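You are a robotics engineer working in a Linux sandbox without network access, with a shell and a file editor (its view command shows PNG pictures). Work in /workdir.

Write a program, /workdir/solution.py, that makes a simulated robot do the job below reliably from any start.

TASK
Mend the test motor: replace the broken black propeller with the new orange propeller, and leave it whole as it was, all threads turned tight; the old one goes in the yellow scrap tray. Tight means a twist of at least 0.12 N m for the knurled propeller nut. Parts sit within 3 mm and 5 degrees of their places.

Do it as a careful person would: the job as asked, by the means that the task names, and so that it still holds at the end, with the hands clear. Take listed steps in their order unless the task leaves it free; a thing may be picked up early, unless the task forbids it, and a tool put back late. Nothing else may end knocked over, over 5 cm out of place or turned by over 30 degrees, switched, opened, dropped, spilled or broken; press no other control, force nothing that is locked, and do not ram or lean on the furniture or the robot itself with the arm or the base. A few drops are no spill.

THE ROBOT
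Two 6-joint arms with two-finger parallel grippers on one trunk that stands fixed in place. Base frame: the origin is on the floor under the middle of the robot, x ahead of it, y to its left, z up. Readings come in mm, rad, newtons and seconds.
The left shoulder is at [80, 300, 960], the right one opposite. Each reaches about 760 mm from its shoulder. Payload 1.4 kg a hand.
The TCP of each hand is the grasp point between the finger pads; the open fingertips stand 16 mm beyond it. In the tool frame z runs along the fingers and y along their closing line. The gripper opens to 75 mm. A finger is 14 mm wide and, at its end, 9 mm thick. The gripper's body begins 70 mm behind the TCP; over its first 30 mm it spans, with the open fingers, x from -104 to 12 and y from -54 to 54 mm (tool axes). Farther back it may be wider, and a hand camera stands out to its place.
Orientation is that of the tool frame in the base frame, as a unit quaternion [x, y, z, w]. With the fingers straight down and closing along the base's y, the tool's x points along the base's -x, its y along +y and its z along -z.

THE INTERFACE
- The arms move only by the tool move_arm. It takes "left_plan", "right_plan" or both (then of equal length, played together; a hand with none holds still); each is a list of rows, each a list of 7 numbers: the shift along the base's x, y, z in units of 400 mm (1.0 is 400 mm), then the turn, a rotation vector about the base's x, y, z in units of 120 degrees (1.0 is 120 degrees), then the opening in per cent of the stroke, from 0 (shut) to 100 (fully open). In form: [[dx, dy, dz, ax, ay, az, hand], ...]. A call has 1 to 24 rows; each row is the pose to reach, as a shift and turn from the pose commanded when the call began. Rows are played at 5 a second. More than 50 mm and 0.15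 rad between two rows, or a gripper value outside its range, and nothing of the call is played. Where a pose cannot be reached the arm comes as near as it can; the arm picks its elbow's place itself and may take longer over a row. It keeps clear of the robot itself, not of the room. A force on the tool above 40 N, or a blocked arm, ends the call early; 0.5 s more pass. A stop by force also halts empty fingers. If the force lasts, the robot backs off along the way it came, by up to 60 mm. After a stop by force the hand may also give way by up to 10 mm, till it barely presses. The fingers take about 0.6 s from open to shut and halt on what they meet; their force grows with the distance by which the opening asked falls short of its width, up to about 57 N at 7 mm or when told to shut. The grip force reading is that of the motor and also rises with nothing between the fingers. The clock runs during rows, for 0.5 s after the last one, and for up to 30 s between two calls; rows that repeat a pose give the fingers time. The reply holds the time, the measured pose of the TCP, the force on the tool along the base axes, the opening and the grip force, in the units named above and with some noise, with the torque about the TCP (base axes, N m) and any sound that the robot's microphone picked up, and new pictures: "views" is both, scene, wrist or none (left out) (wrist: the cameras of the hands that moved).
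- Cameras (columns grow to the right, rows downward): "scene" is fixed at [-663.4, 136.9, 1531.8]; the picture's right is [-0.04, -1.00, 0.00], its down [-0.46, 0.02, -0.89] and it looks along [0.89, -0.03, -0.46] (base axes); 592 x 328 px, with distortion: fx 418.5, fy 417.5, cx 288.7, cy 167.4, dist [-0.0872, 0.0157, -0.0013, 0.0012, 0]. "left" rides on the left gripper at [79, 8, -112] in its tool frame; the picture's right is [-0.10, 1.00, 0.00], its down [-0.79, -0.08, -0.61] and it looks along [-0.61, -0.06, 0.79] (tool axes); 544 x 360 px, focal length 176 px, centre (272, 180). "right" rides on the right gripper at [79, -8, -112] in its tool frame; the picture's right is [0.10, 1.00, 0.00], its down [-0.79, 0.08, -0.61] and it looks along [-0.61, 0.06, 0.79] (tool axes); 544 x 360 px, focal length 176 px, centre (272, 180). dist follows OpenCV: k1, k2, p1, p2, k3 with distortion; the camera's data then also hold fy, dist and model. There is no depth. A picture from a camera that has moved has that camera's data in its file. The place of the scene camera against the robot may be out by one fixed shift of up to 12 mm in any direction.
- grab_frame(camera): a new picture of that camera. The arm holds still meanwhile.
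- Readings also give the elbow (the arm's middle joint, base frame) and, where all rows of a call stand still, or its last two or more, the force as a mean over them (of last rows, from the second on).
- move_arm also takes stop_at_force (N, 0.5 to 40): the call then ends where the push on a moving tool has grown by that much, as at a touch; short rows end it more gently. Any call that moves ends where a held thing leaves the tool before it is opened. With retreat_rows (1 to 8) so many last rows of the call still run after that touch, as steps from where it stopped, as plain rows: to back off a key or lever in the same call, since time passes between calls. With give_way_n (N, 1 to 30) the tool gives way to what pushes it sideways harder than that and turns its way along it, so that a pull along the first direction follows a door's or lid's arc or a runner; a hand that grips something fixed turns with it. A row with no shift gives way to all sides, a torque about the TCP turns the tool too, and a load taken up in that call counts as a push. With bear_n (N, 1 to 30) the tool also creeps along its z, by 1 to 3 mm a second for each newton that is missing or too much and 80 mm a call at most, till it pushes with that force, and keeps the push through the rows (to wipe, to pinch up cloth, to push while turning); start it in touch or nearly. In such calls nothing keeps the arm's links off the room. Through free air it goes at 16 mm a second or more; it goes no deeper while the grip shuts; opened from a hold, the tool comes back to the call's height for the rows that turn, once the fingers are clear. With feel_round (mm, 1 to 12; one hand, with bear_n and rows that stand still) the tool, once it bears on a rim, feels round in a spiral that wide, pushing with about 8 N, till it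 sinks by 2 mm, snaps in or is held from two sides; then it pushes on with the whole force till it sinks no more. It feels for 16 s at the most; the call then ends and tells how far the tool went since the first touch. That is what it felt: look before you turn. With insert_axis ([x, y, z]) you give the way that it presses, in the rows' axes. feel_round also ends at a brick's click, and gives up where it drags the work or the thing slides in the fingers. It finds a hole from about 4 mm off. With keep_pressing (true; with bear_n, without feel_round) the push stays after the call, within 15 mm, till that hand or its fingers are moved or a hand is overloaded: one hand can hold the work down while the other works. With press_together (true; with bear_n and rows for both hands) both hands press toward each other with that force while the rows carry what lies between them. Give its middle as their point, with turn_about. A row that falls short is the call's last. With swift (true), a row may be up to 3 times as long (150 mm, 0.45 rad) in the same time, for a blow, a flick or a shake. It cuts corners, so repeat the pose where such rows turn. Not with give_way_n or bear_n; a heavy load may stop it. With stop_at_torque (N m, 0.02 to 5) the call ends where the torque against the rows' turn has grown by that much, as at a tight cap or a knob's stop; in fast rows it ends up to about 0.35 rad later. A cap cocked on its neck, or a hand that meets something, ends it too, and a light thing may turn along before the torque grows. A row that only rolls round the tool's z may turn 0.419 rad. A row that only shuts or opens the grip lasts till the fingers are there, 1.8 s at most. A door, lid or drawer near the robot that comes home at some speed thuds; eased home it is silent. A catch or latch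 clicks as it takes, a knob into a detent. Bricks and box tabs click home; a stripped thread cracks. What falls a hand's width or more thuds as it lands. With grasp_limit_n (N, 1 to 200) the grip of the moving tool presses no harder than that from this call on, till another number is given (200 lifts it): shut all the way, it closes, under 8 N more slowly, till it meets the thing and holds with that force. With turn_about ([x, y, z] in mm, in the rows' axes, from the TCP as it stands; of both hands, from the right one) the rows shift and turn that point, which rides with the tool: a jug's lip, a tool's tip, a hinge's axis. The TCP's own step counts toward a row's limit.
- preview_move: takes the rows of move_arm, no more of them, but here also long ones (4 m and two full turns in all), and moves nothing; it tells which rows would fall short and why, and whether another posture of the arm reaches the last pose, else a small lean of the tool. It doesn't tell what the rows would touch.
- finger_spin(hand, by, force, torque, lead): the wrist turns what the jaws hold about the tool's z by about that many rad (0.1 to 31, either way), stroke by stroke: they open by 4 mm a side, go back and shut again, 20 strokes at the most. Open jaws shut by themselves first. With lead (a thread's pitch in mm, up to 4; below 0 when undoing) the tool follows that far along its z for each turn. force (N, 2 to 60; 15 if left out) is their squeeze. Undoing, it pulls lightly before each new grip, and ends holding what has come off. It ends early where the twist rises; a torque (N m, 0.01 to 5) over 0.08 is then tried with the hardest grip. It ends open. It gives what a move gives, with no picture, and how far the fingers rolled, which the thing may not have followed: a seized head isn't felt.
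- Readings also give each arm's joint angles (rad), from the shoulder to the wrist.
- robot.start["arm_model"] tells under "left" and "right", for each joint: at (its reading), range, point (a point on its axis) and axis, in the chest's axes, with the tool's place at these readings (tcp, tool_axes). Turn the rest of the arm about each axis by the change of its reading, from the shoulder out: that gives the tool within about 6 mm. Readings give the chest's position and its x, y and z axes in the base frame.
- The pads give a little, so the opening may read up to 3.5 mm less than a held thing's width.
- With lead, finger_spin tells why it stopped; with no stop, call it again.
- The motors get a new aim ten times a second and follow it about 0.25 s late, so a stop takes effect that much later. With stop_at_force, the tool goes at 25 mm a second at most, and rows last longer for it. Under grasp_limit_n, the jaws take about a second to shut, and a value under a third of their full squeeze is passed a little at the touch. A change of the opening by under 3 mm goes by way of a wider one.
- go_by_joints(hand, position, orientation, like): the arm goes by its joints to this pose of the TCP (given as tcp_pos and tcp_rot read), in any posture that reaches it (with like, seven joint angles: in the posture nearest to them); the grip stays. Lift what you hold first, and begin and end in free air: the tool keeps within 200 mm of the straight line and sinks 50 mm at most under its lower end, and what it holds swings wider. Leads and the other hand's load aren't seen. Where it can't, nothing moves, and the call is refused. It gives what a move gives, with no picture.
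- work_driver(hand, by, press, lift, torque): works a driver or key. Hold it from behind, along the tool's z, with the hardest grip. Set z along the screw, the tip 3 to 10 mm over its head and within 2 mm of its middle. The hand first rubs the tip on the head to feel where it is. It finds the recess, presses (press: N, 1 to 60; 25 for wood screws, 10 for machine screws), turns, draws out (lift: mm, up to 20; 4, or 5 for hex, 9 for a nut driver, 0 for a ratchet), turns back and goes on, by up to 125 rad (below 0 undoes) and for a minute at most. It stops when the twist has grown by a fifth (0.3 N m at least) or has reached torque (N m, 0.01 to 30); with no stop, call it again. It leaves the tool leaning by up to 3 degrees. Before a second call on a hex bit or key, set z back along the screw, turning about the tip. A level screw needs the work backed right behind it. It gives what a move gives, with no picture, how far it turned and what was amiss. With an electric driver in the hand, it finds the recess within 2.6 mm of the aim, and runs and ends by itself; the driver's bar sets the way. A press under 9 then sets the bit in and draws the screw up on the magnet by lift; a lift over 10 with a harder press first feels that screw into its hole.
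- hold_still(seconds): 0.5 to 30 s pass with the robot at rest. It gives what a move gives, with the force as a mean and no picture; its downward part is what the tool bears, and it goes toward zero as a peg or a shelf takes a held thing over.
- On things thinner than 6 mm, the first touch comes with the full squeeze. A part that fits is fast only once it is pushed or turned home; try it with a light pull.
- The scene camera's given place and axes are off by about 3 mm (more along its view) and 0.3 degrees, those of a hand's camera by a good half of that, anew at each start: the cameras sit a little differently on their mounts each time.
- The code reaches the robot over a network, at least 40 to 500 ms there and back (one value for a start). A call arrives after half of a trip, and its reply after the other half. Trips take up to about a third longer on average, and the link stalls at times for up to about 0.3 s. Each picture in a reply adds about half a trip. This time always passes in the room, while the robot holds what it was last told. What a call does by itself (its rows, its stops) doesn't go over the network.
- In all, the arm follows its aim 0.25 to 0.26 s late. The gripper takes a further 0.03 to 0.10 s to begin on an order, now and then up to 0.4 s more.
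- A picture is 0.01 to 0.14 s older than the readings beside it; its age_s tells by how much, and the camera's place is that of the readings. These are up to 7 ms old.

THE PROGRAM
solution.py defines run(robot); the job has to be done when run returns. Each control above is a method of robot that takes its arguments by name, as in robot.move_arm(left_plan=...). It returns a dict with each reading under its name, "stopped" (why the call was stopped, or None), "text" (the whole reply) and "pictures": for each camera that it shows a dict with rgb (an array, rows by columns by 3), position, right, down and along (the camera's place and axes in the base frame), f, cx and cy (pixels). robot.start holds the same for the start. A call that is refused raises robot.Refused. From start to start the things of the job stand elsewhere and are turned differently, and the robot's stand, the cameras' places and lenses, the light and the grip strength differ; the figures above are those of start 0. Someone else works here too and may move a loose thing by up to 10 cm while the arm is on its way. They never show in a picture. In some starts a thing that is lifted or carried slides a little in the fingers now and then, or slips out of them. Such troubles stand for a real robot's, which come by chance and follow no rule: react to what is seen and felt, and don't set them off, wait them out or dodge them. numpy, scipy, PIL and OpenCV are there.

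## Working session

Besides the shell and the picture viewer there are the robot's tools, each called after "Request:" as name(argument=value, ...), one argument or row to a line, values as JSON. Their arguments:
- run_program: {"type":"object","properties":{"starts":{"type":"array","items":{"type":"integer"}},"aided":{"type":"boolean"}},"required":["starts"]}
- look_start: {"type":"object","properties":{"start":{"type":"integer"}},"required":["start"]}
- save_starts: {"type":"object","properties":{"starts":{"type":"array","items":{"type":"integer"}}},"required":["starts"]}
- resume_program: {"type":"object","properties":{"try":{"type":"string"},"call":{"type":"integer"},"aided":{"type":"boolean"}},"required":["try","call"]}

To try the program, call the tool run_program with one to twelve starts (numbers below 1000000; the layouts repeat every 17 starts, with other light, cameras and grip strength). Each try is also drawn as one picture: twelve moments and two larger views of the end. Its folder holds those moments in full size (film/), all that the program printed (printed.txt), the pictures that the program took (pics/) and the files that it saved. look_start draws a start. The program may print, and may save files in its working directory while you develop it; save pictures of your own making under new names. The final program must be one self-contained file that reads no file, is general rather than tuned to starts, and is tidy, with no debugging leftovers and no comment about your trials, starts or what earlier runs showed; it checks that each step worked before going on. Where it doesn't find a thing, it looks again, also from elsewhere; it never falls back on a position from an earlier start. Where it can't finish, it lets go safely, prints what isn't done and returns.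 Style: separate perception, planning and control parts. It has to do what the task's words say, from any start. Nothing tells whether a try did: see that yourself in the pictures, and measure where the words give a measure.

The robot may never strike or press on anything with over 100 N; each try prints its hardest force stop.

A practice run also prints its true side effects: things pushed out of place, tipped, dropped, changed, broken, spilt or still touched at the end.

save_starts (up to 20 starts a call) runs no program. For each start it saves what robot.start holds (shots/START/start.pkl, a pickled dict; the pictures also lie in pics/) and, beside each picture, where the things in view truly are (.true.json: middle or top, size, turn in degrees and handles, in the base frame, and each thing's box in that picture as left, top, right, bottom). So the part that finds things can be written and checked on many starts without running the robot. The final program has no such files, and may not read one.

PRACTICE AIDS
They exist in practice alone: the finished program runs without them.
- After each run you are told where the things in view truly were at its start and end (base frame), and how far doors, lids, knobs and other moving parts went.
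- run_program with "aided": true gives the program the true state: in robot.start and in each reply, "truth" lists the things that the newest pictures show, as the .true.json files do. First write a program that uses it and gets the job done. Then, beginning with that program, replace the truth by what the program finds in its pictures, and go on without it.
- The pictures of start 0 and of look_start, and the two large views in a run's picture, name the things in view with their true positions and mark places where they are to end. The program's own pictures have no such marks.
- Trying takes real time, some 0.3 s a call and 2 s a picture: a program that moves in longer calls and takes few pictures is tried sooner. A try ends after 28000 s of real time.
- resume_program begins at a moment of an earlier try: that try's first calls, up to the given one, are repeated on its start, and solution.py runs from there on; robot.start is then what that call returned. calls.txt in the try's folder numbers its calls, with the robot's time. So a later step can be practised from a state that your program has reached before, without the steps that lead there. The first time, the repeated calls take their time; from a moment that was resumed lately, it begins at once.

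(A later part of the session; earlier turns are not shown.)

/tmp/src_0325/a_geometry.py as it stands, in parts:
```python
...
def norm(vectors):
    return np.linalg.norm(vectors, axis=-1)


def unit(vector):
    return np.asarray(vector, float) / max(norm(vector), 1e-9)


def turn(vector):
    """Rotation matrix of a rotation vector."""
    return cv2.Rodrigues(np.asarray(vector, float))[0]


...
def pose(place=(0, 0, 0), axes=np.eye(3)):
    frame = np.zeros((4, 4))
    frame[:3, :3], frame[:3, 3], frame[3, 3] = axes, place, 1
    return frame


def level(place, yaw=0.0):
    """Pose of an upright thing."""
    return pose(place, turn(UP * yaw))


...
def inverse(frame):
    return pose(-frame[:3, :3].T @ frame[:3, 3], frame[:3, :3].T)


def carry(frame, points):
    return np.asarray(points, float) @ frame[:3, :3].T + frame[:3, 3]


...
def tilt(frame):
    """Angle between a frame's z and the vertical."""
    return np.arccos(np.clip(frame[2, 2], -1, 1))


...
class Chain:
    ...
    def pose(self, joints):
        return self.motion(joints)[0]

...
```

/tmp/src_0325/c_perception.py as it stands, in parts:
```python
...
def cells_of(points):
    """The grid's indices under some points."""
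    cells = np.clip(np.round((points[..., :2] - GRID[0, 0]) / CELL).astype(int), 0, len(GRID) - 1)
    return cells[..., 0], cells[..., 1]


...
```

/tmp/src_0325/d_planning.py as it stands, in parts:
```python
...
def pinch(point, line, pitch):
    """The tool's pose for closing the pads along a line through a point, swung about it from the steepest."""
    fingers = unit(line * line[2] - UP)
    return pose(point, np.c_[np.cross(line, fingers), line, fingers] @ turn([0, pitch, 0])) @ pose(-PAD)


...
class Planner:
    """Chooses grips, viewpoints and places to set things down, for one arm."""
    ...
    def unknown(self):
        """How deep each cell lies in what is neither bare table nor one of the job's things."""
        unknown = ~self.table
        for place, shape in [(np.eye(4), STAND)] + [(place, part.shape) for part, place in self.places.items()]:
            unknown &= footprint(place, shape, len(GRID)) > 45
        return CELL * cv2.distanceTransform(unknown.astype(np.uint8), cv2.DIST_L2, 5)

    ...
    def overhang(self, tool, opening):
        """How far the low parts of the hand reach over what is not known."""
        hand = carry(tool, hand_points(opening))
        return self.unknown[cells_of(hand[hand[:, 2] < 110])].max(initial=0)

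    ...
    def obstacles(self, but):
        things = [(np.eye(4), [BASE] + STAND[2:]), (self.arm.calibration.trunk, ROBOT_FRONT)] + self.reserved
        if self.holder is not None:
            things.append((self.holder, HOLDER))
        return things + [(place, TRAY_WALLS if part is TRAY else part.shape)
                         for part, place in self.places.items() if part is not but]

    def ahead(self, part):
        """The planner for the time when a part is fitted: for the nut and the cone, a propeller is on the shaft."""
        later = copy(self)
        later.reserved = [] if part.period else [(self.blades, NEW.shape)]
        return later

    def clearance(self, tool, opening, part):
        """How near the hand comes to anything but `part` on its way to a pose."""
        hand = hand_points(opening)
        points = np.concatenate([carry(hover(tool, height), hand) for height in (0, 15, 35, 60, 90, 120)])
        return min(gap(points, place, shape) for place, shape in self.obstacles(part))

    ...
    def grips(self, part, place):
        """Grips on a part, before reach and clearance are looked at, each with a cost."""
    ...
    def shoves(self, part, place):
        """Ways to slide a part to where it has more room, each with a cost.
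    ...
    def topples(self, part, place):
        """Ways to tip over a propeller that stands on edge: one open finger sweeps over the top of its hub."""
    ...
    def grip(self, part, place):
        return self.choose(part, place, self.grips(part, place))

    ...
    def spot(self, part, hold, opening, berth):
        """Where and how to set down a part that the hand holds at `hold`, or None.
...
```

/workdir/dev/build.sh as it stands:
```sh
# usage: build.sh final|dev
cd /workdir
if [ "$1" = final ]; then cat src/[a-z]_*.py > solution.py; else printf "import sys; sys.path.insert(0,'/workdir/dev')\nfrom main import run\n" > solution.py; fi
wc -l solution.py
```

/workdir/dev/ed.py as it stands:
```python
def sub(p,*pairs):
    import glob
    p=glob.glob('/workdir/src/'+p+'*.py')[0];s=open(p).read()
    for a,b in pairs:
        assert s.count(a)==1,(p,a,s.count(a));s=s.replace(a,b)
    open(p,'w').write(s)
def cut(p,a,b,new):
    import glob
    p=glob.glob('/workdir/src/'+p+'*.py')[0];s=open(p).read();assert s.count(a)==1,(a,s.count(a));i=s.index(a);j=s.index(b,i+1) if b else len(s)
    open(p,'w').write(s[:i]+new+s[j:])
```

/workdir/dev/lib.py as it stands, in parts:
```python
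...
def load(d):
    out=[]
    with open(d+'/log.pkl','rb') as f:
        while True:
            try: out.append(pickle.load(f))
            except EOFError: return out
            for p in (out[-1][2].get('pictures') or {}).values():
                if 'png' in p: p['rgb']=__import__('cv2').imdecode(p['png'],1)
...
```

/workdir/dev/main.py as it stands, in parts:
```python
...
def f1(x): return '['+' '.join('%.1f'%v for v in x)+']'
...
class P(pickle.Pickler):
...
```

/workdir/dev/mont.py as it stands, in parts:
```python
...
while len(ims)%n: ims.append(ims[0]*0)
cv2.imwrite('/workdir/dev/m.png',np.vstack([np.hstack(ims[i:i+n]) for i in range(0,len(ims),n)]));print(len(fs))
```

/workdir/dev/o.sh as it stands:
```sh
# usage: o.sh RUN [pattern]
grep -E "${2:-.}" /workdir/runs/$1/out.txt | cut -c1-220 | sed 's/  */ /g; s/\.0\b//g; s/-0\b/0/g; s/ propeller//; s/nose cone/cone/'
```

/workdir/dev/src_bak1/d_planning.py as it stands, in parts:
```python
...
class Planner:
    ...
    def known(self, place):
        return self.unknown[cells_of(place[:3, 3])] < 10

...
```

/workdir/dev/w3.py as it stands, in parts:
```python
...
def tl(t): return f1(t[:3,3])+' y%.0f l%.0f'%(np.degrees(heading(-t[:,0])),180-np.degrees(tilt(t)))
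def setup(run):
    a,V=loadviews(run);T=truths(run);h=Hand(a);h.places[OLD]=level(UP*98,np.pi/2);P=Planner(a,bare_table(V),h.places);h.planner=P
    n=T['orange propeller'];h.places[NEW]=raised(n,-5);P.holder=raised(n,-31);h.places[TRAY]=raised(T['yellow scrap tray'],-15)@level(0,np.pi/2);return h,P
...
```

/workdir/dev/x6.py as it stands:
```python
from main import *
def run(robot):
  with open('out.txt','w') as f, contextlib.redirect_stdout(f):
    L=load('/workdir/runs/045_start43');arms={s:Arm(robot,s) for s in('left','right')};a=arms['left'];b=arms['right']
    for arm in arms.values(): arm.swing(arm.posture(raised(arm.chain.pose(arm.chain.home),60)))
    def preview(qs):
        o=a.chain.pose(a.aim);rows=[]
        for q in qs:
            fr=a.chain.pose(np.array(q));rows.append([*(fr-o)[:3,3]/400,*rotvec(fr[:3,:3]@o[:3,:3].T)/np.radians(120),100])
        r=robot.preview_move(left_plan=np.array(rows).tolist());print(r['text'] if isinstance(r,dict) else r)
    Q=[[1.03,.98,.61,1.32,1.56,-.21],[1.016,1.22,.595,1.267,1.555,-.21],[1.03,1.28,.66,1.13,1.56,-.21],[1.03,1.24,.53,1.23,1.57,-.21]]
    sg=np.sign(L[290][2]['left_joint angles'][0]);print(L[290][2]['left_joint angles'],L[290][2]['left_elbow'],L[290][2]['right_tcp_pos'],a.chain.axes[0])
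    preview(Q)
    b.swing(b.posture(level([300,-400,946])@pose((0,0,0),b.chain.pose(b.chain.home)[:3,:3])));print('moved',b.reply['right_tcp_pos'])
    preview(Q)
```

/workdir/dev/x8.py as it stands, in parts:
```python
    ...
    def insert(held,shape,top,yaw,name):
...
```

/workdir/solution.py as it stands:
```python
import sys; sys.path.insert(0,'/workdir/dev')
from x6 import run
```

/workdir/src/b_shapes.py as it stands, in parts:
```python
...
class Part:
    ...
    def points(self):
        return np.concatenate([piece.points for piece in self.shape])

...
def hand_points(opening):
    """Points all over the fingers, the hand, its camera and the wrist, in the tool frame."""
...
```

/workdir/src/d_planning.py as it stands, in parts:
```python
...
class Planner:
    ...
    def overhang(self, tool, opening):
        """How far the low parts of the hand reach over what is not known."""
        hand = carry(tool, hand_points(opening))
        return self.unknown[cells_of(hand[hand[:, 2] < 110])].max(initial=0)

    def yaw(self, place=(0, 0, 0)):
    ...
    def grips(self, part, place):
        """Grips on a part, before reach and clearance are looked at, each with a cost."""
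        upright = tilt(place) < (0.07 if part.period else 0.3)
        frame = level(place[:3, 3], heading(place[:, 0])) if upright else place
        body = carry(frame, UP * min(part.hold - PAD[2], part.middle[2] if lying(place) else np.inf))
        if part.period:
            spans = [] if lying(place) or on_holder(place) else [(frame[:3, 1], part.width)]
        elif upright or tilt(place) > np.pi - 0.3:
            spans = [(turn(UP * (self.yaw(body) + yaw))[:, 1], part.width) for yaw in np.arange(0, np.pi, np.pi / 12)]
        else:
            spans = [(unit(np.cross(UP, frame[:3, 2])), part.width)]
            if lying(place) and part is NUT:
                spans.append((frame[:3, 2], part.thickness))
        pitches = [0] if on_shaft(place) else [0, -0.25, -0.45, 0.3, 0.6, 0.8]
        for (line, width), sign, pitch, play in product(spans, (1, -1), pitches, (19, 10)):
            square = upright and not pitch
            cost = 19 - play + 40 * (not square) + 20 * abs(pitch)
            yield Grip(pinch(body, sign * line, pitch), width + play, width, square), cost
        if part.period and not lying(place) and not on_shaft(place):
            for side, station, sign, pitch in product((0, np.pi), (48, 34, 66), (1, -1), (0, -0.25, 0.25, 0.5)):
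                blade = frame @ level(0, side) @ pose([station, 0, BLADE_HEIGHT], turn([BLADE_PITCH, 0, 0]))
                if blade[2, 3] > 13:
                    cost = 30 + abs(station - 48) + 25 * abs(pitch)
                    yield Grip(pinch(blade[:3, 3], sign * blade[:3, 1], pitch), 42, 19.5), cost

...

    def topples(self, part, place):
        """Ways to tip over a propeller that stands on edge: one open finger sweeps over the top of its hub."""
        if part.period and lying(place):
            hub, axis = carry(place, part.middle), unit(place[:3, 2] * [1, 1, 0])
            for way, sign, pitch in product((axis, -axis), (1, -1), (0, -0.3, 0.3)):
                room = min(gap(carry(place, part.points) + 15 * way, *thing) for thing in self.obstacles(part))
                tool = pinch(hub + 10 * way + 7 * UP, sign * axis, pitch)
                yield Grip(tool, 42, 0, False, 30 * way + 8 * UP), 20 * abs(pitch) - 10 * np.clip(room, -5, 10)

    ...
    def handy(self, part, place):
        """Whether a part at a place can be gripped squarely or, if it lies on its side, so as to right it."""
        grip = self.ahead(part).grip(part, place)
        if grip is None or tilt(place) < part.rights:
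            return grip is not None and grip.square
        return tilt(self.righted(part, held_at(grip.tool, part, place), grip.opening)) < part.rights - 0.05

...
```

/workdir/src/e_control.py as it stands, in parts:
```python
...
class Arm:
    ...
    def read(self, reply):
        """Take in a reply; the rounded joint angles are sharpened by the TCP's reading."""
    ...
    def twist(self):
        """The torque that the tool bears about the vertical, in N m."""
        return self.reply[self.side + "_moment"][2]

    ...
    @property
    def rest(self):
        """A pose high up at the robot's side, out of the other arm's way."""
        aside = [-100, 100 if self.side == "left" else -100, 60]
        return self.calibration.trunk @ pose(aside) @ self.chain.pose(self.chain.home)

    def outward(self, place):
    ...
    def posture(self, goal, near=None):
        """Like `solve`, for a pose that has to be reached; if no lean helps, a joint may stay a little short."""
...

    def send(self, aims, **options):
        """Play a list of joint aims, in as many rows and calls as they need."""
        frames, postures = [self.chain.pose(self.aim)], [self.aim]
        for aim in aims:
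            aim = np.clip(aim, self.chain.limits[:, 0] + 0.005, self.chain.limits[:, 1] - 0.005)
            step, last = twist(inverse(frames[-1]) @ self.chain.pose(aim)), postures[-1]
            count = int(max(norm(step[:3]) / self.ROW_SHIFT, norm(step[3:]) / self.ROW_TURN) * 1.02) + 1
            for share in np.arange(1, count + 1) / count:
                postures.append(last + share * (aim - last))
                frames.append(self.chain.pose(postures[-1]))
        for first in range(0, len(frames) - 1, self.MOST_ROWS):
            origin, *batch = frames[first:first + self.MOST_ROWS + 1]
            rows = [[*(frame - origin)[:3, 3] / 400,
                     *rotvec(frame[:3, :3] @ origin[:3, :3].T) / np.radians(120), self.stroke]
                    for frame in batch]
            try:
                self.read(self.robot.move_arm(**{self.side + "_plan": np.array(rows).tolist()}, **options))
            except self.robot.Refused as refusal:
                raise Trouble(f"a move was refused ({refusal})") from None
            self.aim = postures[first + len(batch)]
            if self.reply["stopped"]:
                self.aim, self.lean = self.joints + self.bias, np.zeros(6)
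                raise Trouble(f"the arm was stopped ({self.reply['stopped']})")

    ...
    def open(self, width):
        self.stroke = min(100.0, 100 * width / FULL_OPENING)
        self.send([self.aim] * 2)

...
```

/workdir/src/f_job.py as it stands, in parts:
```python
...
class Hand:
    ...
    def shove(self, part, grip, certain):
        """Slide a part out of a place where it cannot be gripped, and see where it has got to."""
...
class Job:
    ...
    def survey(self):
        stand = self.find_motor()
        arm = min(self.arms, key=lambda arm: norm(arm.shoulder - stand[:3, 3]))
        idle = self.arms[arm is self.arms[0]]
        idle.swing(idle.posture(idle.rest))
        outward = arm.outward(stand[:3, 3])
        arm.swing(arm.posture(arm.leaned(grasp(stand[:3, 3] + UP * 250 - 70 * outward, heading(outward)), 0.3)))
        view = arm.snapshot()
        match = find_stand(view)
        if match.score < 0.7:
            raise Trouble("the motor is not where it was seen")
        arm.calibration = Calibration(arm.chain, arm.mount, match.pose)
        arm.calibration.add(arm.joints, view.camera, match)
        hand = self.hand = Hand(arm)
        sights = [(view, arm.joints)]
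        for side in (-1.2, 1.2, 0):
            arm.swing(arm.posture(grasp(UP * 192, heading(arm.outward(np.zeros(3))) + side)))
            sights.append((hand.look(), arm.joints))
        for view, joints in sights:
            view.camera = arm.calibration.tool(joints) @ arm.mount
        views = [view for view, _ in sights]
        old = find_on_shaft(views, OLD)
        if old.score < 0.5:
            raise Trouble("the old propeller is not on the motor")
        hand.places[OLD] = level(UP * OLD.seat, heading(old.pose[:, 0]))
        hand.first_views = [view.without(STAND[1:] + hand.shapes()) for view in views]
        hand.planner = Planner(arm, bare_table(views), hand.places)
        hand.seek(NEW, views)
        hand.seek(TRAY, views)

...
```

```bash
cd /workdir; cat > /tmp/e2.py <<'EOF'
import sys; sys.path.insert(0,'/workdir/dev')
from ed import *
cut('e','    def send(self','        for first in range(0','''    def split(self, start, end):
        """Postures that lead from one posture to another in steps no longer than a row."""
        middle = (start + end) / 2
        step = twist(inverse(self.chain.pose(start)) @ self.chain.pose(end))
        if norm(step[:3]) < self.ROW_SHIFT and norm(step[3:]) < self.ROW_TURN and norm(end - start) < 1:
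            return [end]
        return self.split(start, middle) + self.split(middle, end)

    def send(self, aims, **options):
        """Play a list of joint aims, in as many rows and calls as they need."""
        postures = [self.aim]
        for aim in aims:
            postures += self.split(postures[-1], np.clip(aim, *(self.chain.limits + [0.005, -0.005]).T))
        frames = [self.chain.pose(joints) for joints in postures]
''')
sub('e',('''    def rest(self):
        """A pose high up at the robot's side, out of the other arm's way."""
        aside = [-100, 100 if self.side == "left" else -100, 60]
        return self.calibration.trunk @ pose(aside) @ self.chain.pose(self.chain.home)
''','''    def aside(self):
        """A pose at the robot's side, out of the other arm's way."""
        shift = [-100, 100 if self.side == "left" else -100, 60]
        return self.calibration.trunk @ pose(shift) @ self.chain.pose(self.chain.home)
'''))
sub('f',('idle.posture(idle.rest)','idle.posture(idle.aside)'))
EOF
python /tmp/e2.py; cd dev; cat > w7.py <<'EOF'
"""normal-flow plans, old vs new overhang"""
from w3 import *
def old(self,tool,opening):
    hand=carry(tool,hand_points(opening));return self.unknown[cells_of(hand[hand[:,2]<110])].max(initial=0)
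def new(self,tool,opening):
    hand=carry(tool,hand_points(opening));return max(0,(self.unknown[cells_of(hand)]-0.35*np.maximum(hand[:,2]-110,0)).max())
for run in sys.argv[1:]:
  for name,f in (('old',old),('new',new)):
    Planner.overhang=f;h,P=setup('../runs/024_start'+run);o=run+' '+name;t=time.time()
    for part in (CONE,NUT):
        g=P.grip(part,h.places[part]);hold=inverse(g.tool)@h.places[part];s=P.spot(part,hold,g.opening,25)
        h.places[part]=s;g2=P.ahead(part).grip(part,s);o+=' | %s %s cl%.0f ov%.0f'%(f1(s[:2,3]),g2.square,P.clearance(g2.tool,g2.opening,part),new(P,g2.tool,g2.opening))
    del h.places[OLD];g=P.grip(NEW,h.places[NEW]);o+=' | NEW %s %s ov%.0f'%(tl(g.tool),g.square,new(P,g.tool,g.opening))
    print(o,'%.0fs'%(time.time()-t),flush=True)
EOF
(python w7.py 17 18 20 22 23 24 > /tmp/a1.txt 2>&1 &  python w7.py 26 28 29 30 31 32 > /tmp/a2.txt 2>&1; wait); cat /tmp/a1.txt /tmp/a2.txt | sed 's/  */ /g'
```

```text
17 old | [116.0 56.0] True cl15 ov0 | [44.0 104.0] True cl15 ov0 | NEW [136.1 -76.0 40.5] y-78 l23 False ov19 13s
17 new | [116.0 56.0] True cl15 ov0 | [44.0 104.0] True cl15 ov0 | NEW [136.1 -76.0 40.5] y-78 l23 False ov19 13s
18 old | [-4.0 -136.0] True cl15 ov0 | [-64.0 -160.0] True cl13 ov0 | NEW [123.3 -132.8 40.8] y76 l18 False ov0 18s
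18 new | [-4.0 -136.0] True cl15 ov0 | [-64.0 -160.0] True cl13 ov0 | NEW [123.3 -132.8 40.8] y76 l18 False ov0 16s
20 old | [-4.0 -136.0] True cl15 ov0 | [-64.0 -172.0] True cl24 ov4 | NEW [149.1 -41.7 40.8] y112 l18 False ov0 17s
20 new | [-4.0 -136.0] True cl15 ov0 | [-64.0 -172.0] True cl24 ov4 | NEW [149.1 -41.7 40.8] y112 l18 False ov0 16s
22 old | [-4.0 -136.0] True cl15 ov0 | [-64.0 -172.0] True cl21 ov0 | NEW [162.2 -104.0 40.8] y106 l18 False ov0 14s
22 new | [-4.0 -136.0] True cl15 ov0 | [-64.0 -172.0] True cl21 ov0 | NEW [162.2 -104.0 40.8] y106 l18 False ov0 15s
23 old | [80.0 104.0] True cl14 ov0 | [-40.0 -112.0] True cl15 ov0 | NEW [37.1 -125.1 40.8] y-123 l18 False ov0 5s
23 new | [80.0 104.0] True cl14 ov0 | [-40.0 -112.0] True cl15 ov0 | NEW [37.1 -125.1 40.8] y-123 l18 False ov0 7s
24 old | [-28.0 -148.0] True cl26 ov0 | [-88.0 104.0] True cl16 ov6 | NEW [72.4 -167.9 40.8] y81 l18 False ov0 11s
24 new | [-28.0 -148.0] True cl26 ov0 | [-88.0 104.0] True cl16 ov6 | NEW [72.4 -167.9 40.8] y81 l18 False ov0 11s
26 old | [44.0 104.0] True cl13 ov0 | [-100.0 -16.0] True cl15 ov16 | NEW [132.9 -169.9 40.4] y63 l25 False ov0 24s
26 new | [44.0 104.0] True cl13 ov0 | [-100.0 -16.0] True cl15 ov16 | NEW [132.9 -169.9 40.4] y63 l25 False ov0 22s
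28 old | [-4.0 -136.0] True cl15 ov0 | [8.0 -196.0] True cl23 ov7 | NEW [141.3 -43.4 40.5] y78 l23 False ov0 18s
28 new | [-4.0 -136.0] True cl15 ov0 | [8.0 -196.0] True cl23 ov7 | NEW [141.3 -43.4 40.5] y78 l23 False ov0 18s
29 old | [92.0 92.0] True cl19 ov0 | [104.0 -28.0] True cl26 ov0 | NEW [41.2 -79.9 40.8] y-64 l18 False ov0 5s
29 new | [92.0 92.0] True cl19 ov0 | [104.0 -28.0] True cl26 ov0 | NEW [41.2 -79.9 40.8] y-64 l18 False ov0 5s
30 old | [-64.0 -136.0] True cl36 ov0 | [-40.0 -196.0] True cl13 ov6 | NEW [33.4 -170.9 40.8] y99 l18 False ov0 10s
30 new | [-64.0 -136.0] True cl36 ov0 | [-40.0 -196.0] True cl13 ov6 | NEW [33.4 -170.9 40.8] y99 l18 False ov0 10s
31 old | [-4.0 -136.0] True cl15 ov0 | [-64.0 -160.0] True cl13 ov0 | NEW [186.6 -85.0 40.8] y-85 l18 False ov0 16s
31 new | [-4.0 -136.0] True cl15 ov0 | [-64.0 -160.0] True cl13 ov0 | NEW [186.6 -85.0 40.8] y-85 l18 False ov0 14s
32 old | [-40.0 -112.0] True cl11 ov0 | [-40.0 104.0] True cl11 ov10 | NEW [33.3 -171.8 40.8] y87 l18 False ov0 12s
32 new | [-40.0 -112.0] True cl11 ov0 | [-40.0 104.0] True cl11 ov10 | NEW [33.3 -171.8 40.8] y87 l18 False ov0 11s
```

```bash
cd /workdir; cat > /tmp/e3.py <<'EOF'
import sys; sys.path.insert(0,'/workdir/dev')
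from ed import *
sub('d',('''        """How far the low parts of the hand reach over what is not known."""
        hand = carry(tool, hand_points(opening))
        return self.unknown[cells_of(hand[hand[:, 2] < 110])].max(initial=0)
''','''        """How far the hand reaches over what is not known; its high parts are allowed some way."""
        hand = carry(tool, hand_points(opening))
        return (self.unknown[cells_of(hand)] - 0.35 * np.maximum(hand[:, 2] - 110, 0)).max(initial=0)
'''),
('''        grip = self.ahead(part).grip(part, place)
        if grip is None or tilt(place) < part.rights:
            return grip is not None and grip.square
''','''        later = self.ahead(part)
        grip = later.grip(part, place)
        if (grip is None or later.clearance(grip.tool, grip.opening, part) < 10
                or self.overhang(grip.tool, grip.opening) > 20):
            return False
        if tilt(place) < part.rights:
            return grip.square
'''))
EOF
python /tmp/e3.py; sh dev/o.sh 045_start44 | tail -22; cd dev; python - <<'EOF'
from w3 import *
print([ (n,n%17) for n in (17,18,20,22,23,24,26,28,29,30,31,32)], 44%17)
EOF
ls ../runs/045_start44 ../runs/024_start17
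```

```text
 226 558 hold [48 -1.6 15.4] d [0.4 0.1 0.9 0.7 -1.8 0.8] at [70.7 -31.6 69.6] y86 t2.5 TRUE [70 -32 69.5] y-95 t0
 226 558 spot orange [-100 8 0] y-90 t0
 227 560 DROP orange [70.8 -31.9 119.3] y86 t2.3
Mishap: slip.
 239 588 FOUND orange [34 -37.6 11.1] y33 t17.2 TRUE [33 -36 10.5] y-148 t16 1 2 views 0.84
 239 588 shove orange None
Mishap: the orange cannot be got hold of.
 246 631 FOUND orange [34.1 -37.4 10.1] y33 t17.8 TRUE [33 -36 10.5] y-148 t16 1 2 views 0.86
 246 631 shove orange None
Mishap: the orange cannot be got hold of.
 253 670 FOUND orange [34.2 -37.8 11] y32 t18.4 TRUE [33 -36 10.5] y-148 t16 1 2 views 0.85
 253 670 shove orange None
Mishap: the orange cannot be got hold of.
 260 708 FOUND orange [34.1 -37.7 11] y32 t17.9 TRUE [33 -36 10.5] y-148 t16 1 2 views 0.86
 260 708 shove orange None
Mishap: the orange cannot be got hold of.
 267 749 FOUND orange [33.8 -37.3 10.1] y32 t14.8 TRUE [33 -36 10.5] y-148 t16 1 2 views 0.86
 267 749 shove orange None
Mishap: the orange cannot be got hold of.
 267 749 FAILED
 274 793 FOUND orange [34.3 -37.7 11.3] y33 t18.1 TRUE [33 -36 10.5] y-148 t16 1 2 views 0.84
 276 804 END
[(17, 0), (18, 1), (20, 3), (22, 5), (23, 6), (24, 7), (26, 9), (28, 11), (29, 12), (30, 13), (31, 14), (32, 15)] 10
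../runs/024_start17:
calls.txt
film.png
log.pkl
out.txt
printed.txt
solution.py
views.pkl

../runs/045_start44:
calls.txt
film
film.png
log.pkl
out.txt
pics
printed.txt
search_14.pkl
search_239.pkl
search_246.pkl
search_253.pkl
search_260.pkl
search_267.pkl
search_274.pkl
solution.py
```

```bash
cd /workdir/dev; grep -n "search_" main.py | cut -c1-260; grep -n "views.pkl" *.py | cut -c1-260 | head -3; python - <<'EOF'
import pickle
from core import *
D=pickle.load(open('../runs/045_start44/search_239.pkl','rb'))
print(type(D), D.keys() if isinstance(D,dict) else [type(x) for x in D])
EOF
```

```text
57:            with open('search_%d.pkl'%(G['base']+G['robot'].n),'wb') as f: pickle.dump((part.name,[slim(v) for v in views],truth(part),G['job'].hand.places.get(part),[Piece(*p) for p in others] and [tuple(p) for p in others]),f)
w1.py:4:    D=pickle.load(open(run+'/views.pkl','rb'));V=[]
y1.py:27:    pickle.dump(dict(views=[(v.rgb,v.focal,v.centre,v.hidden,v.camera,v.joints) for v in V],arm={k:v for k,v in a.__dict__.items() if k not in('robot','reply')}),open('views.pkl','wb'))
<class 'tuple'> [<class 'str'>, <class 'list'>, <class 'str'>, <class 'numpy.ndarray'>, <class 'list'>]
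```

```bash
cd /workdir/dev; cat main.py | cut -c1-330
```

```text
"""dev driver: traces the job, saves it after each step, and resumes from a saved state"""
from core import *
import core,contextlib,os,traceback,io,time
from lib import Log
PARTS={p.name:p for p in(CONE,NUT,OLD,NEW,TRAY)}
def f1(x): return '['+' '.join('%.1f'%v for v in x)+']'
def ps(T): return 'None' if T is None else f1(T[:3,3])+' y%.0f t%.1f'%(np.degrees(heading(T[:,0])),np.degrees(tilt(T) if tilt(T)<2.2 else np.pi-tilt(T)))
class P(pickle.Pickler):
    def persistent_id(s,o):
        if isinstance(o,Part): return o.name
        if isinstance(o,Log): return 'robot'
        if isinstance(o,dict) and 'pictures' in o: return 'reply'
def unpickle(path,robot):
    class U(pickle.Unpickler):
        def persistent_load(s,k): return robot if k=='robot' else robot.start if k=='reply' else PARTS[k]
    return U(open(path,'rb')).load()
def key(r): return '%.1f_%.1f_%.1f'%(r['t'],r['left_tcp_pos'][0],r['right_tcp_pos'][0])
G={}
def say(*a): print('%4d %4.0f'%(G['base']+G['robot'].n,G['robot'].last['t']),*a,flush=True)
def save(tag):
    with open('ck_%s.pkl'%key(G['robot'].last),'wb') as f: P(f).dump((G['job'],G['step'],G['base']+G['robot'].n,G.get('S')))
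    say('SAVED',tag)
NAMES={'red nose cone':CONE,'knurled propeller nut':NUT,'broken black propeller':OLD,'orange propeller':NEW}
def truth(part):
    for t in G['robot'].last.get('truth') or []:
        if NAMES.get(t['name']) is part and 'centre' in t and G.get('S') is not None:
            c=carry(G['S'],t['centre'])-part.middle;return ' TRUE %s y%.0f t%d'%(f1(c),t['yaw']+np.degrees(heading(G['S'][:,0])),t['tilt'])
    return ''
def slim(v): return dict(rgb=v.rgb,camera=v.camera,f=v.focal,c=v.centre,hidden=v.hidden,stand=v.shows_stand)
def wrapm(cls,name,after,before=None):
    f=getattr(cls,name)
    def g(s,*a,**k):
        n=G['robot'].n;b=before(s,*a,**k) if before else None;r=f(s,*a,**k);after(s,r,G['robot'].n-n,b,*a,**k);return r
    setattr(cls,name,g)
def trace():
    if G.get('traced'): return
    G['traced']=1
    def sent(s,r,n,b,*a,**k):
        h=[l for l in s.reply['text'].split('\n') if l.startswith('heard')]
        if h: say(' ',*h)
    wrapm(Arm,'send',sent)
    wrapm(Arm,'settle',lambda s,r,n,b,*a,**k:(not r or n>9) and say('  settle',r,n))
    wrapm(Arm,'screw',lambda s,r,n,b,*a,**k:s.stroke==0 and say('  screw %.2f M %.2f lag %.0f z %.1f op %.1f'%(a[1],s.twist,(s.aim-s.joints)[5]*1e3,s.tool[2,3],s.opening),s.reply[s.side+'_contact_force']))
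    wrapm(Hand,'look',lambda s,r,n,b:r.shows_stand or say('  (no stand)'))
    wrapm(Hand,'sees',lambda s,r,n,b,v,p:say(' sees' if r else ' MISSES',p.name,ps(s.places[p]),truth(p)))
    wrapm(Hand,'seek',lambda s,r,n,b,p,*a:say(' FOUND',p.name,ps(s.places[p]),truth(p),G.get('n'),G.get('last')),lambda s,p,*a:G.update(n=0))
    wrapm(Hand,'measure_hold',lambda s,r,n,b:say(' hold',f1(s.hold[:3,3]),'d',f1(twist(inverse(b)@s.hold)*[1,1,1,57,57,57]),'at',ps(s.arm.tool@s.hold),truth(s.held)),lambda s:s.hold)
    wrapm(Hand,'take_hold',lambda s,r,n,b,p,g:say(' took',p.name,ps(s.arm.tool),'square' if g.square else 'askew','op',s.arm.opening))
    wrapm(Hand,'push_down',lambda s,r,n,b,t,h:say(' push',h,'->',ps(s.arm.tool@s.hold),s.arm.reply[s.arm.side+'_contact_force']))
    wrapm(Hand,'aim_at_shaft',lambda s,r,n,b,p:say(' aimed',f1(p[:3,3]),ps(s.arm.tool@s.hold)))
    wrapm(Hand,'sees_seated',lambda s,r,n,b,p:say(' seated' if r else ' NOT SEATED',p.name,truth(p)))
    
    S=core.search
    def search(views,part,others,*a):
        M=S(views,part,others,*a);m=best(M)
        if True:
            with open('search_%d.pkl'%(G['base']+G['robot'].n),'wb') as f: pickle.dump((part.name,[slim(v) for v in views],truth(part),G['job'].hand.places.get(part),[Piece(*p) for p in others] and [tuple(p) for p in others]),f)
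        G['n']=G.get('n',0)+1;G['last']='%d views %.2f'%(len(views),m.score);return M
    core.search=search
    wrapm(Planner,'shove',lambda s,r,n,b,p,*a:say(' shove',p.name,r and ps(r.tool)+f1(r.shift)))
    wrapm(Planner,'spot',lambda s,r,n,b,p,*a:say(' spot',p.name,ps(r)))
def drive(robot,stop=99,patch=None):
  with open('out.txt','w') as f, contextlib.redirect_stdout(f):
    start=robot.start;robot=Log(robot);G.update(robot=robot,base=0,step=0,S=None);trace()
    ck=glob.glob('/workdir/runs/*/ck_%s.pkl'%key(start)) if start['t']>0 else []
    if ck: job,G['step'],G['base'],G['S']=unpickle(sorted(ck)[0],robot)
    else:
        job=Job(robot);T={t['name']:t for t in start.get('truth') or []}
        if 'red nose cone' in T: G['S']=inverse(level([*T['red nose cone']['centre'][:2],740],np.radians(T['red nose cone']['yaw']+90)))
    G['job']=job
    if patch and patch(job): return
    steps=job.steps()
    try:
        while G['step']<min(stop,len(steps)):
            name,step=steps[G['step']];say('STEP',G['step'],name)
            if not job.attempt(step): say('FAILED');break
            G['step']+=1
        if stop>=99: job.finish()
    except Exception: say(traceback.format_exc());return
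    say('END')
def run(robot): drive(robot)
```

```bash
cd /workdir/dev; sh o.sh 045_start44 "FOUND|spot|DROP" | head -14; cat > w8.py <<'EOF'
from w3 import *
for run in sys.argv[1:]:
    h,P=setup('../runs/024_start'+run);print('shoulder',f1(P.arm.shoulder));del h.places[OLD]
    h.places[CONE]=level([-4,-151,0]);h.places[NUT]=level([45,-184,0]);P.holder=level([79,-33,0],np.radians(-95))
    for roll,pitch in ((0.3,0),(-0.3,0),(0.28,0.1),(-0.28,0.1),(0.28,-0.1),(-0.28,-0.1)):
        p=level([34,-37.6,11.1],np.radians(33))@pose(axes=turn([0,pitch,0])@turn([roll,0,0]));h.places[NEW]=p
        G=list(P.grips(NEW,p));S=list(P.shoves(NEW,p));t=time.time();g=P.grip(NEW,p);s=P.shove(NEW,p)
        print(roll,pitch,len(G),len(S),g and tl(g.tool),s and tl(s.tool),[round(gap(carry(p,NEW.points),*t),1) for t in P.obstacles(NEW)],'%.0fs'%(time.time()-t))
EOF
python w8.py 26 28
```

```text
 14 42 FOUND orange [79 -32.7 27.1] y85 t1.3 TRUE [79 -33 25.5] y-95 t0 1 4 views 1.00
 14 42 FOUND scrap tray [49.7 209 1.9] y0 t1.4 1 4 views 1.00
 28 83 spot cone [-4 -148 0.4] y-60 t0
 169 423 spot nut [44 -184 0] y0 t0
 226 558 spot orange [-100 8 0] y-90 t0
 227 560 DROP orange [70.8 -31.9 119.3] y86 t2.3
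 239 588 FOUND orange [34 -37.6 11.1] y33 t17.2 TRUE [33 -36 10.5] y-148 t16 1 2 views 0.84
 246 631 FOUND orange [34.1 -37.4 10.1] y33 t17.8 TRUE [33 -36 10.5] y-148 t16 1 2 views 0.86
 253 670 FOUND orange [34.2 -37.8 11] y32 t18.4 TRUE [33 -36 10.5] y-148 t16 1 2 views 0.85
 260 708 FOUND orange [34.1 -37.7 11] y32 t17.9 TRUE [33 -36 10.5] y-148 t16 1 2 views 0.86
 267 749 FOUND orange [33.8 -37.3 10.1] y32 t14.8 TRUE [33 -36 10.5] y-148 t16 1 2 views 0.86
 274 793 FOUND orange [34.3 -37.7 11.3] y33 t18.1 TRUE [33 -36 10.5] y-148 t16 1 2 views 0.84
shoulder [-327.0 266.9 175.0]
0.3 0 72 192 [-5.5 -64.9 26.2] y-147 l1 [-33.9 -83.6 23.0] y-147 l0 [np.float64(1.2), np.float64(175.5), np.float64(-1.8), np.float64(102.7), np.float64(44.4), np.float64(141.7)] 13s
-0.3 0 72 128 [90.2 3.6 28.8] y26 l25 [-33.2 -79.3 24.0] y-147 l17 [np.float64(1.2), np.float64(173.9), np.float64(1.6), np.float64(107.8), np.float64(48.2), np.float64(138.9)] 10s
0.28 0.1 48 320 [-7.1 -65.6 30.7] y-146 l15 [-33.2 -83.0 30.4] y-147 l0 [np.float64(1.2), np.float64(175.9), np.float64(-6.9), np.float64(103.4), np.float64(44.7), np.float64(141.6)] 3s
-0.28 0.1 48 224 [-24.8 -67.4 35.3] y-143 l34 [-18.1 -69.7 28.4] y-147 l0 [np.float64(1.2), np.float64(174.3), np.float64(-3.0), np.float64(108.5), np.float64(48.3), np.float64(139.0)] 14s
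0.28 -0.1 48 64 [86.7 -6.4 31.9] y39 l24 None [np.float64(1.2), np.float64(176.4), np.float64(0.6), np.float64(102.7), np.float64(44.4), np.float64(142.2)] 5s
-0.28 -0.1 48 192 [87.9 -1.1 32.8] y33 l1 [101.1 7.8 30.4] y33 l0 [np.float64(-1.1), np.float64(175.2), np.float64(1.1), np.float64(107.2), np.float64(48.0), np.float64(139.5)] 12s
shoulder [-382.7 -240.8 177.6]
0.3 0 72 192 None [101.2 4.1 24.0] y33 l17 [np.float64(1.2), np.float64(220.9), np.float64(-1.8), np.float64(102.7), np.float64(44.4), np.float64(141.7)] 12s
-0.3 0 72 128 None None [np.float64(1.2), np.float64(219.4), np.float64(1.6), np.float64(107.8), np.float64(48.2), np.float64(138.9)] 8s
0.28 0.1 48 288 None None [np.float64(1.2), np.float64(221.3), np.float64(-6.9), np.float64(103.4), np.float64(44.7), np.float64(141.6)] 15s
-0.28 0.1 48 224 None None [np.float64(1.2), np.float64(219.7), np.float64(-3.0), np.float64(108.5), np.float64(48.3), np.float64(139.0)] 12s
0.28 -0.1 48 64 None None [np.float64(1.2), np.float64(221.8), np.float64(0.6), np.float64(102.7), np.float64(44.4), np.float64(142.2)] 4s
-0.28 -0.1 48 192 [86.0 -2.6 32.5] y33 l15 [98.4 6.4 29.9] y33 l18 [np.float64(-1.1), np.float64(220.4), np.float64(1.1), np.float64(107.2), np.float64(48.0), np.float64(139.5)] 10s
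```

```bash
cd /workdir; cat > /tmp/e4.py <<'EOF'
import sys; sys.path.insert(0,'/workdir/dev')
from ed import *
cut('d','''            if part.period:
                starts = [(carry(place, [station''','''    def topples(''','''            if part.period:
                across = unit(np.cross(UP, place[:3, 0]))
                starts = [(carry(place, [station, 0, BLADE_HEIGHT]), turn(UP * skew) @ across, 36 + 24 * abs(skew), 15)
                          for station, skew in product((-82, -62, 62, 82), (0, -0.9, 0.9))
                          if station > part.points[:, 0].min() + 8]
            else:
                behind = middle - way * (((middle - points) @ way).max() + 12)
                starts = [(behind, line, 0, 0) for line in (way, np.cross(UP, way))]
            for (point, line, opening, width), sign, pitch in product(starts, (1, -1), (0, -0.3, 0.3, 0.6)):
                tool = pinch(np.r_[point[:2], max(point[2] - 4, FINGERTIP - PAD[2])], sign * line, pitch)
                shift = way * (length + 8 * (not width))
                yield Grip(tool, opening, width, False, shift), cost + 20 * abs(pitch) + 3 * opening

''')
EOF
python /tmp/e4.py; cd dev; sed -i 's/,\[round(gap.*for t in P.obstacles(NEW)\],/,s and f1(s.shift),s and s.opening,/' w8.py; python w8.py 28
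```

```text
shoulder [-382.7 -240.8 177.6]
0.3 0 72 576 None [-17.1 -72.7 23.0] y-95 l0 [-58.7 -38.1 0.0] 57.6 27s
-0.3 0 72 384 None [-35.6 -80.9 23.0] y-95 l0 [-58.7 -38.1 0.0] 57.6 26s
0.28 0.1 48 864 None [-33.2 -83.0 30.4] y-19 l0 [-31.8 -62.4 0.0] 57.6 24s
-0.28 0.1 48 672 None [-18.1 -69.7 28.4] y-95 l0 [1.8 -35.0 0.0] 57.6 37s
0.28 -0.1 48 192 None None None None 13s
-0.28 -0.1 48 576 [86.0 -2.6 32.5] y33 l15 [98.4 6.4 29.9] y33 l18 [-31.2 15.9 0.0] 36 20s
```

```bash
cd /workdir; sh dev/build.sh final; awk 'length>120{print FILENAME": "FNR": "length}' solution.py; python - <<'EOF'
import ast,re,collections
s=open('/workdir/solution.py').read();t=ast.parse(s)
defs=[]
for n in ast.walk(t):
    if isinstance(n,(ast.FunctionDef,ast.ClassDef)): defs.append(n.name)
    elif isinstance(n,ast.Name) and isinstance(n.ctx,ast.Store) and n.id.isupper(): defs.append(n.id)
    elif isinstance(n,ast.Attribute) and isinstance(n.ctx,ast.Store): defs.append(n.attr)
    elif isinstance(n,ast.alias): defs.append(n.asname or n.name)
use=collections.Counter()
for n in ast.walk(t):
    if isinstance(n,ast.Name) and isinstance(n.ctx,ast.Load): use[n.id]+=1
    elif isinstance(n,ast.Attribute) and isinstance(n.ctx,ast.Load): use[n.attr]+=1
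print([d for d in set(defs) if not use[d]])
# unused locals / undefined names
import builtins
g={n.name for n in t.body if isinstance(n,(ast.FunctionDef,ast.ClassDef))}|{x.id for n in t.body if isinstance(n,ast.Assign) for x in ast.walk(n) if isinstance(x,ast.Name) and isinstance(x.ctx,ast.Store)}|{a.asname or a.name for n in t.body if isinstance(n,(ast.Import,ast.ImportFrom)) for a in n.names}|set(dir(builtins))
for f in ast.walk(t):
    if isinstance(f,ast.FunctionDef):
        st={x.id for x in ast.walk(f) if isinstance(x,ast.Name) and isinstance(x.ctx,ast.Store)}|{x.arg for x in ast.walk(f) if isinstance(x,ast.arg)}|{x.name for x in ast.walk(f) if isinstance(x,(ast.FunctionDef,ast.ExceptHandler)) and x is not f and x.name}
        ld={x.id for x in ast.walk(f) if isinstance(x,ast.Name) and isinstance(x.ctx,ast.Load)}
        if st-ld-{'_','self'}: print('unused',f.name,st-ld-{'_','self'})
        if ld-st-g: print('undefined',f.name,ld-st-g)
EOF
```

```text
2086 solution.py
['run', '__init__']
undefined cost {'part', 'hold', 'former', 'self'}
undefined course {'angle', 'rise', 'start'}
```

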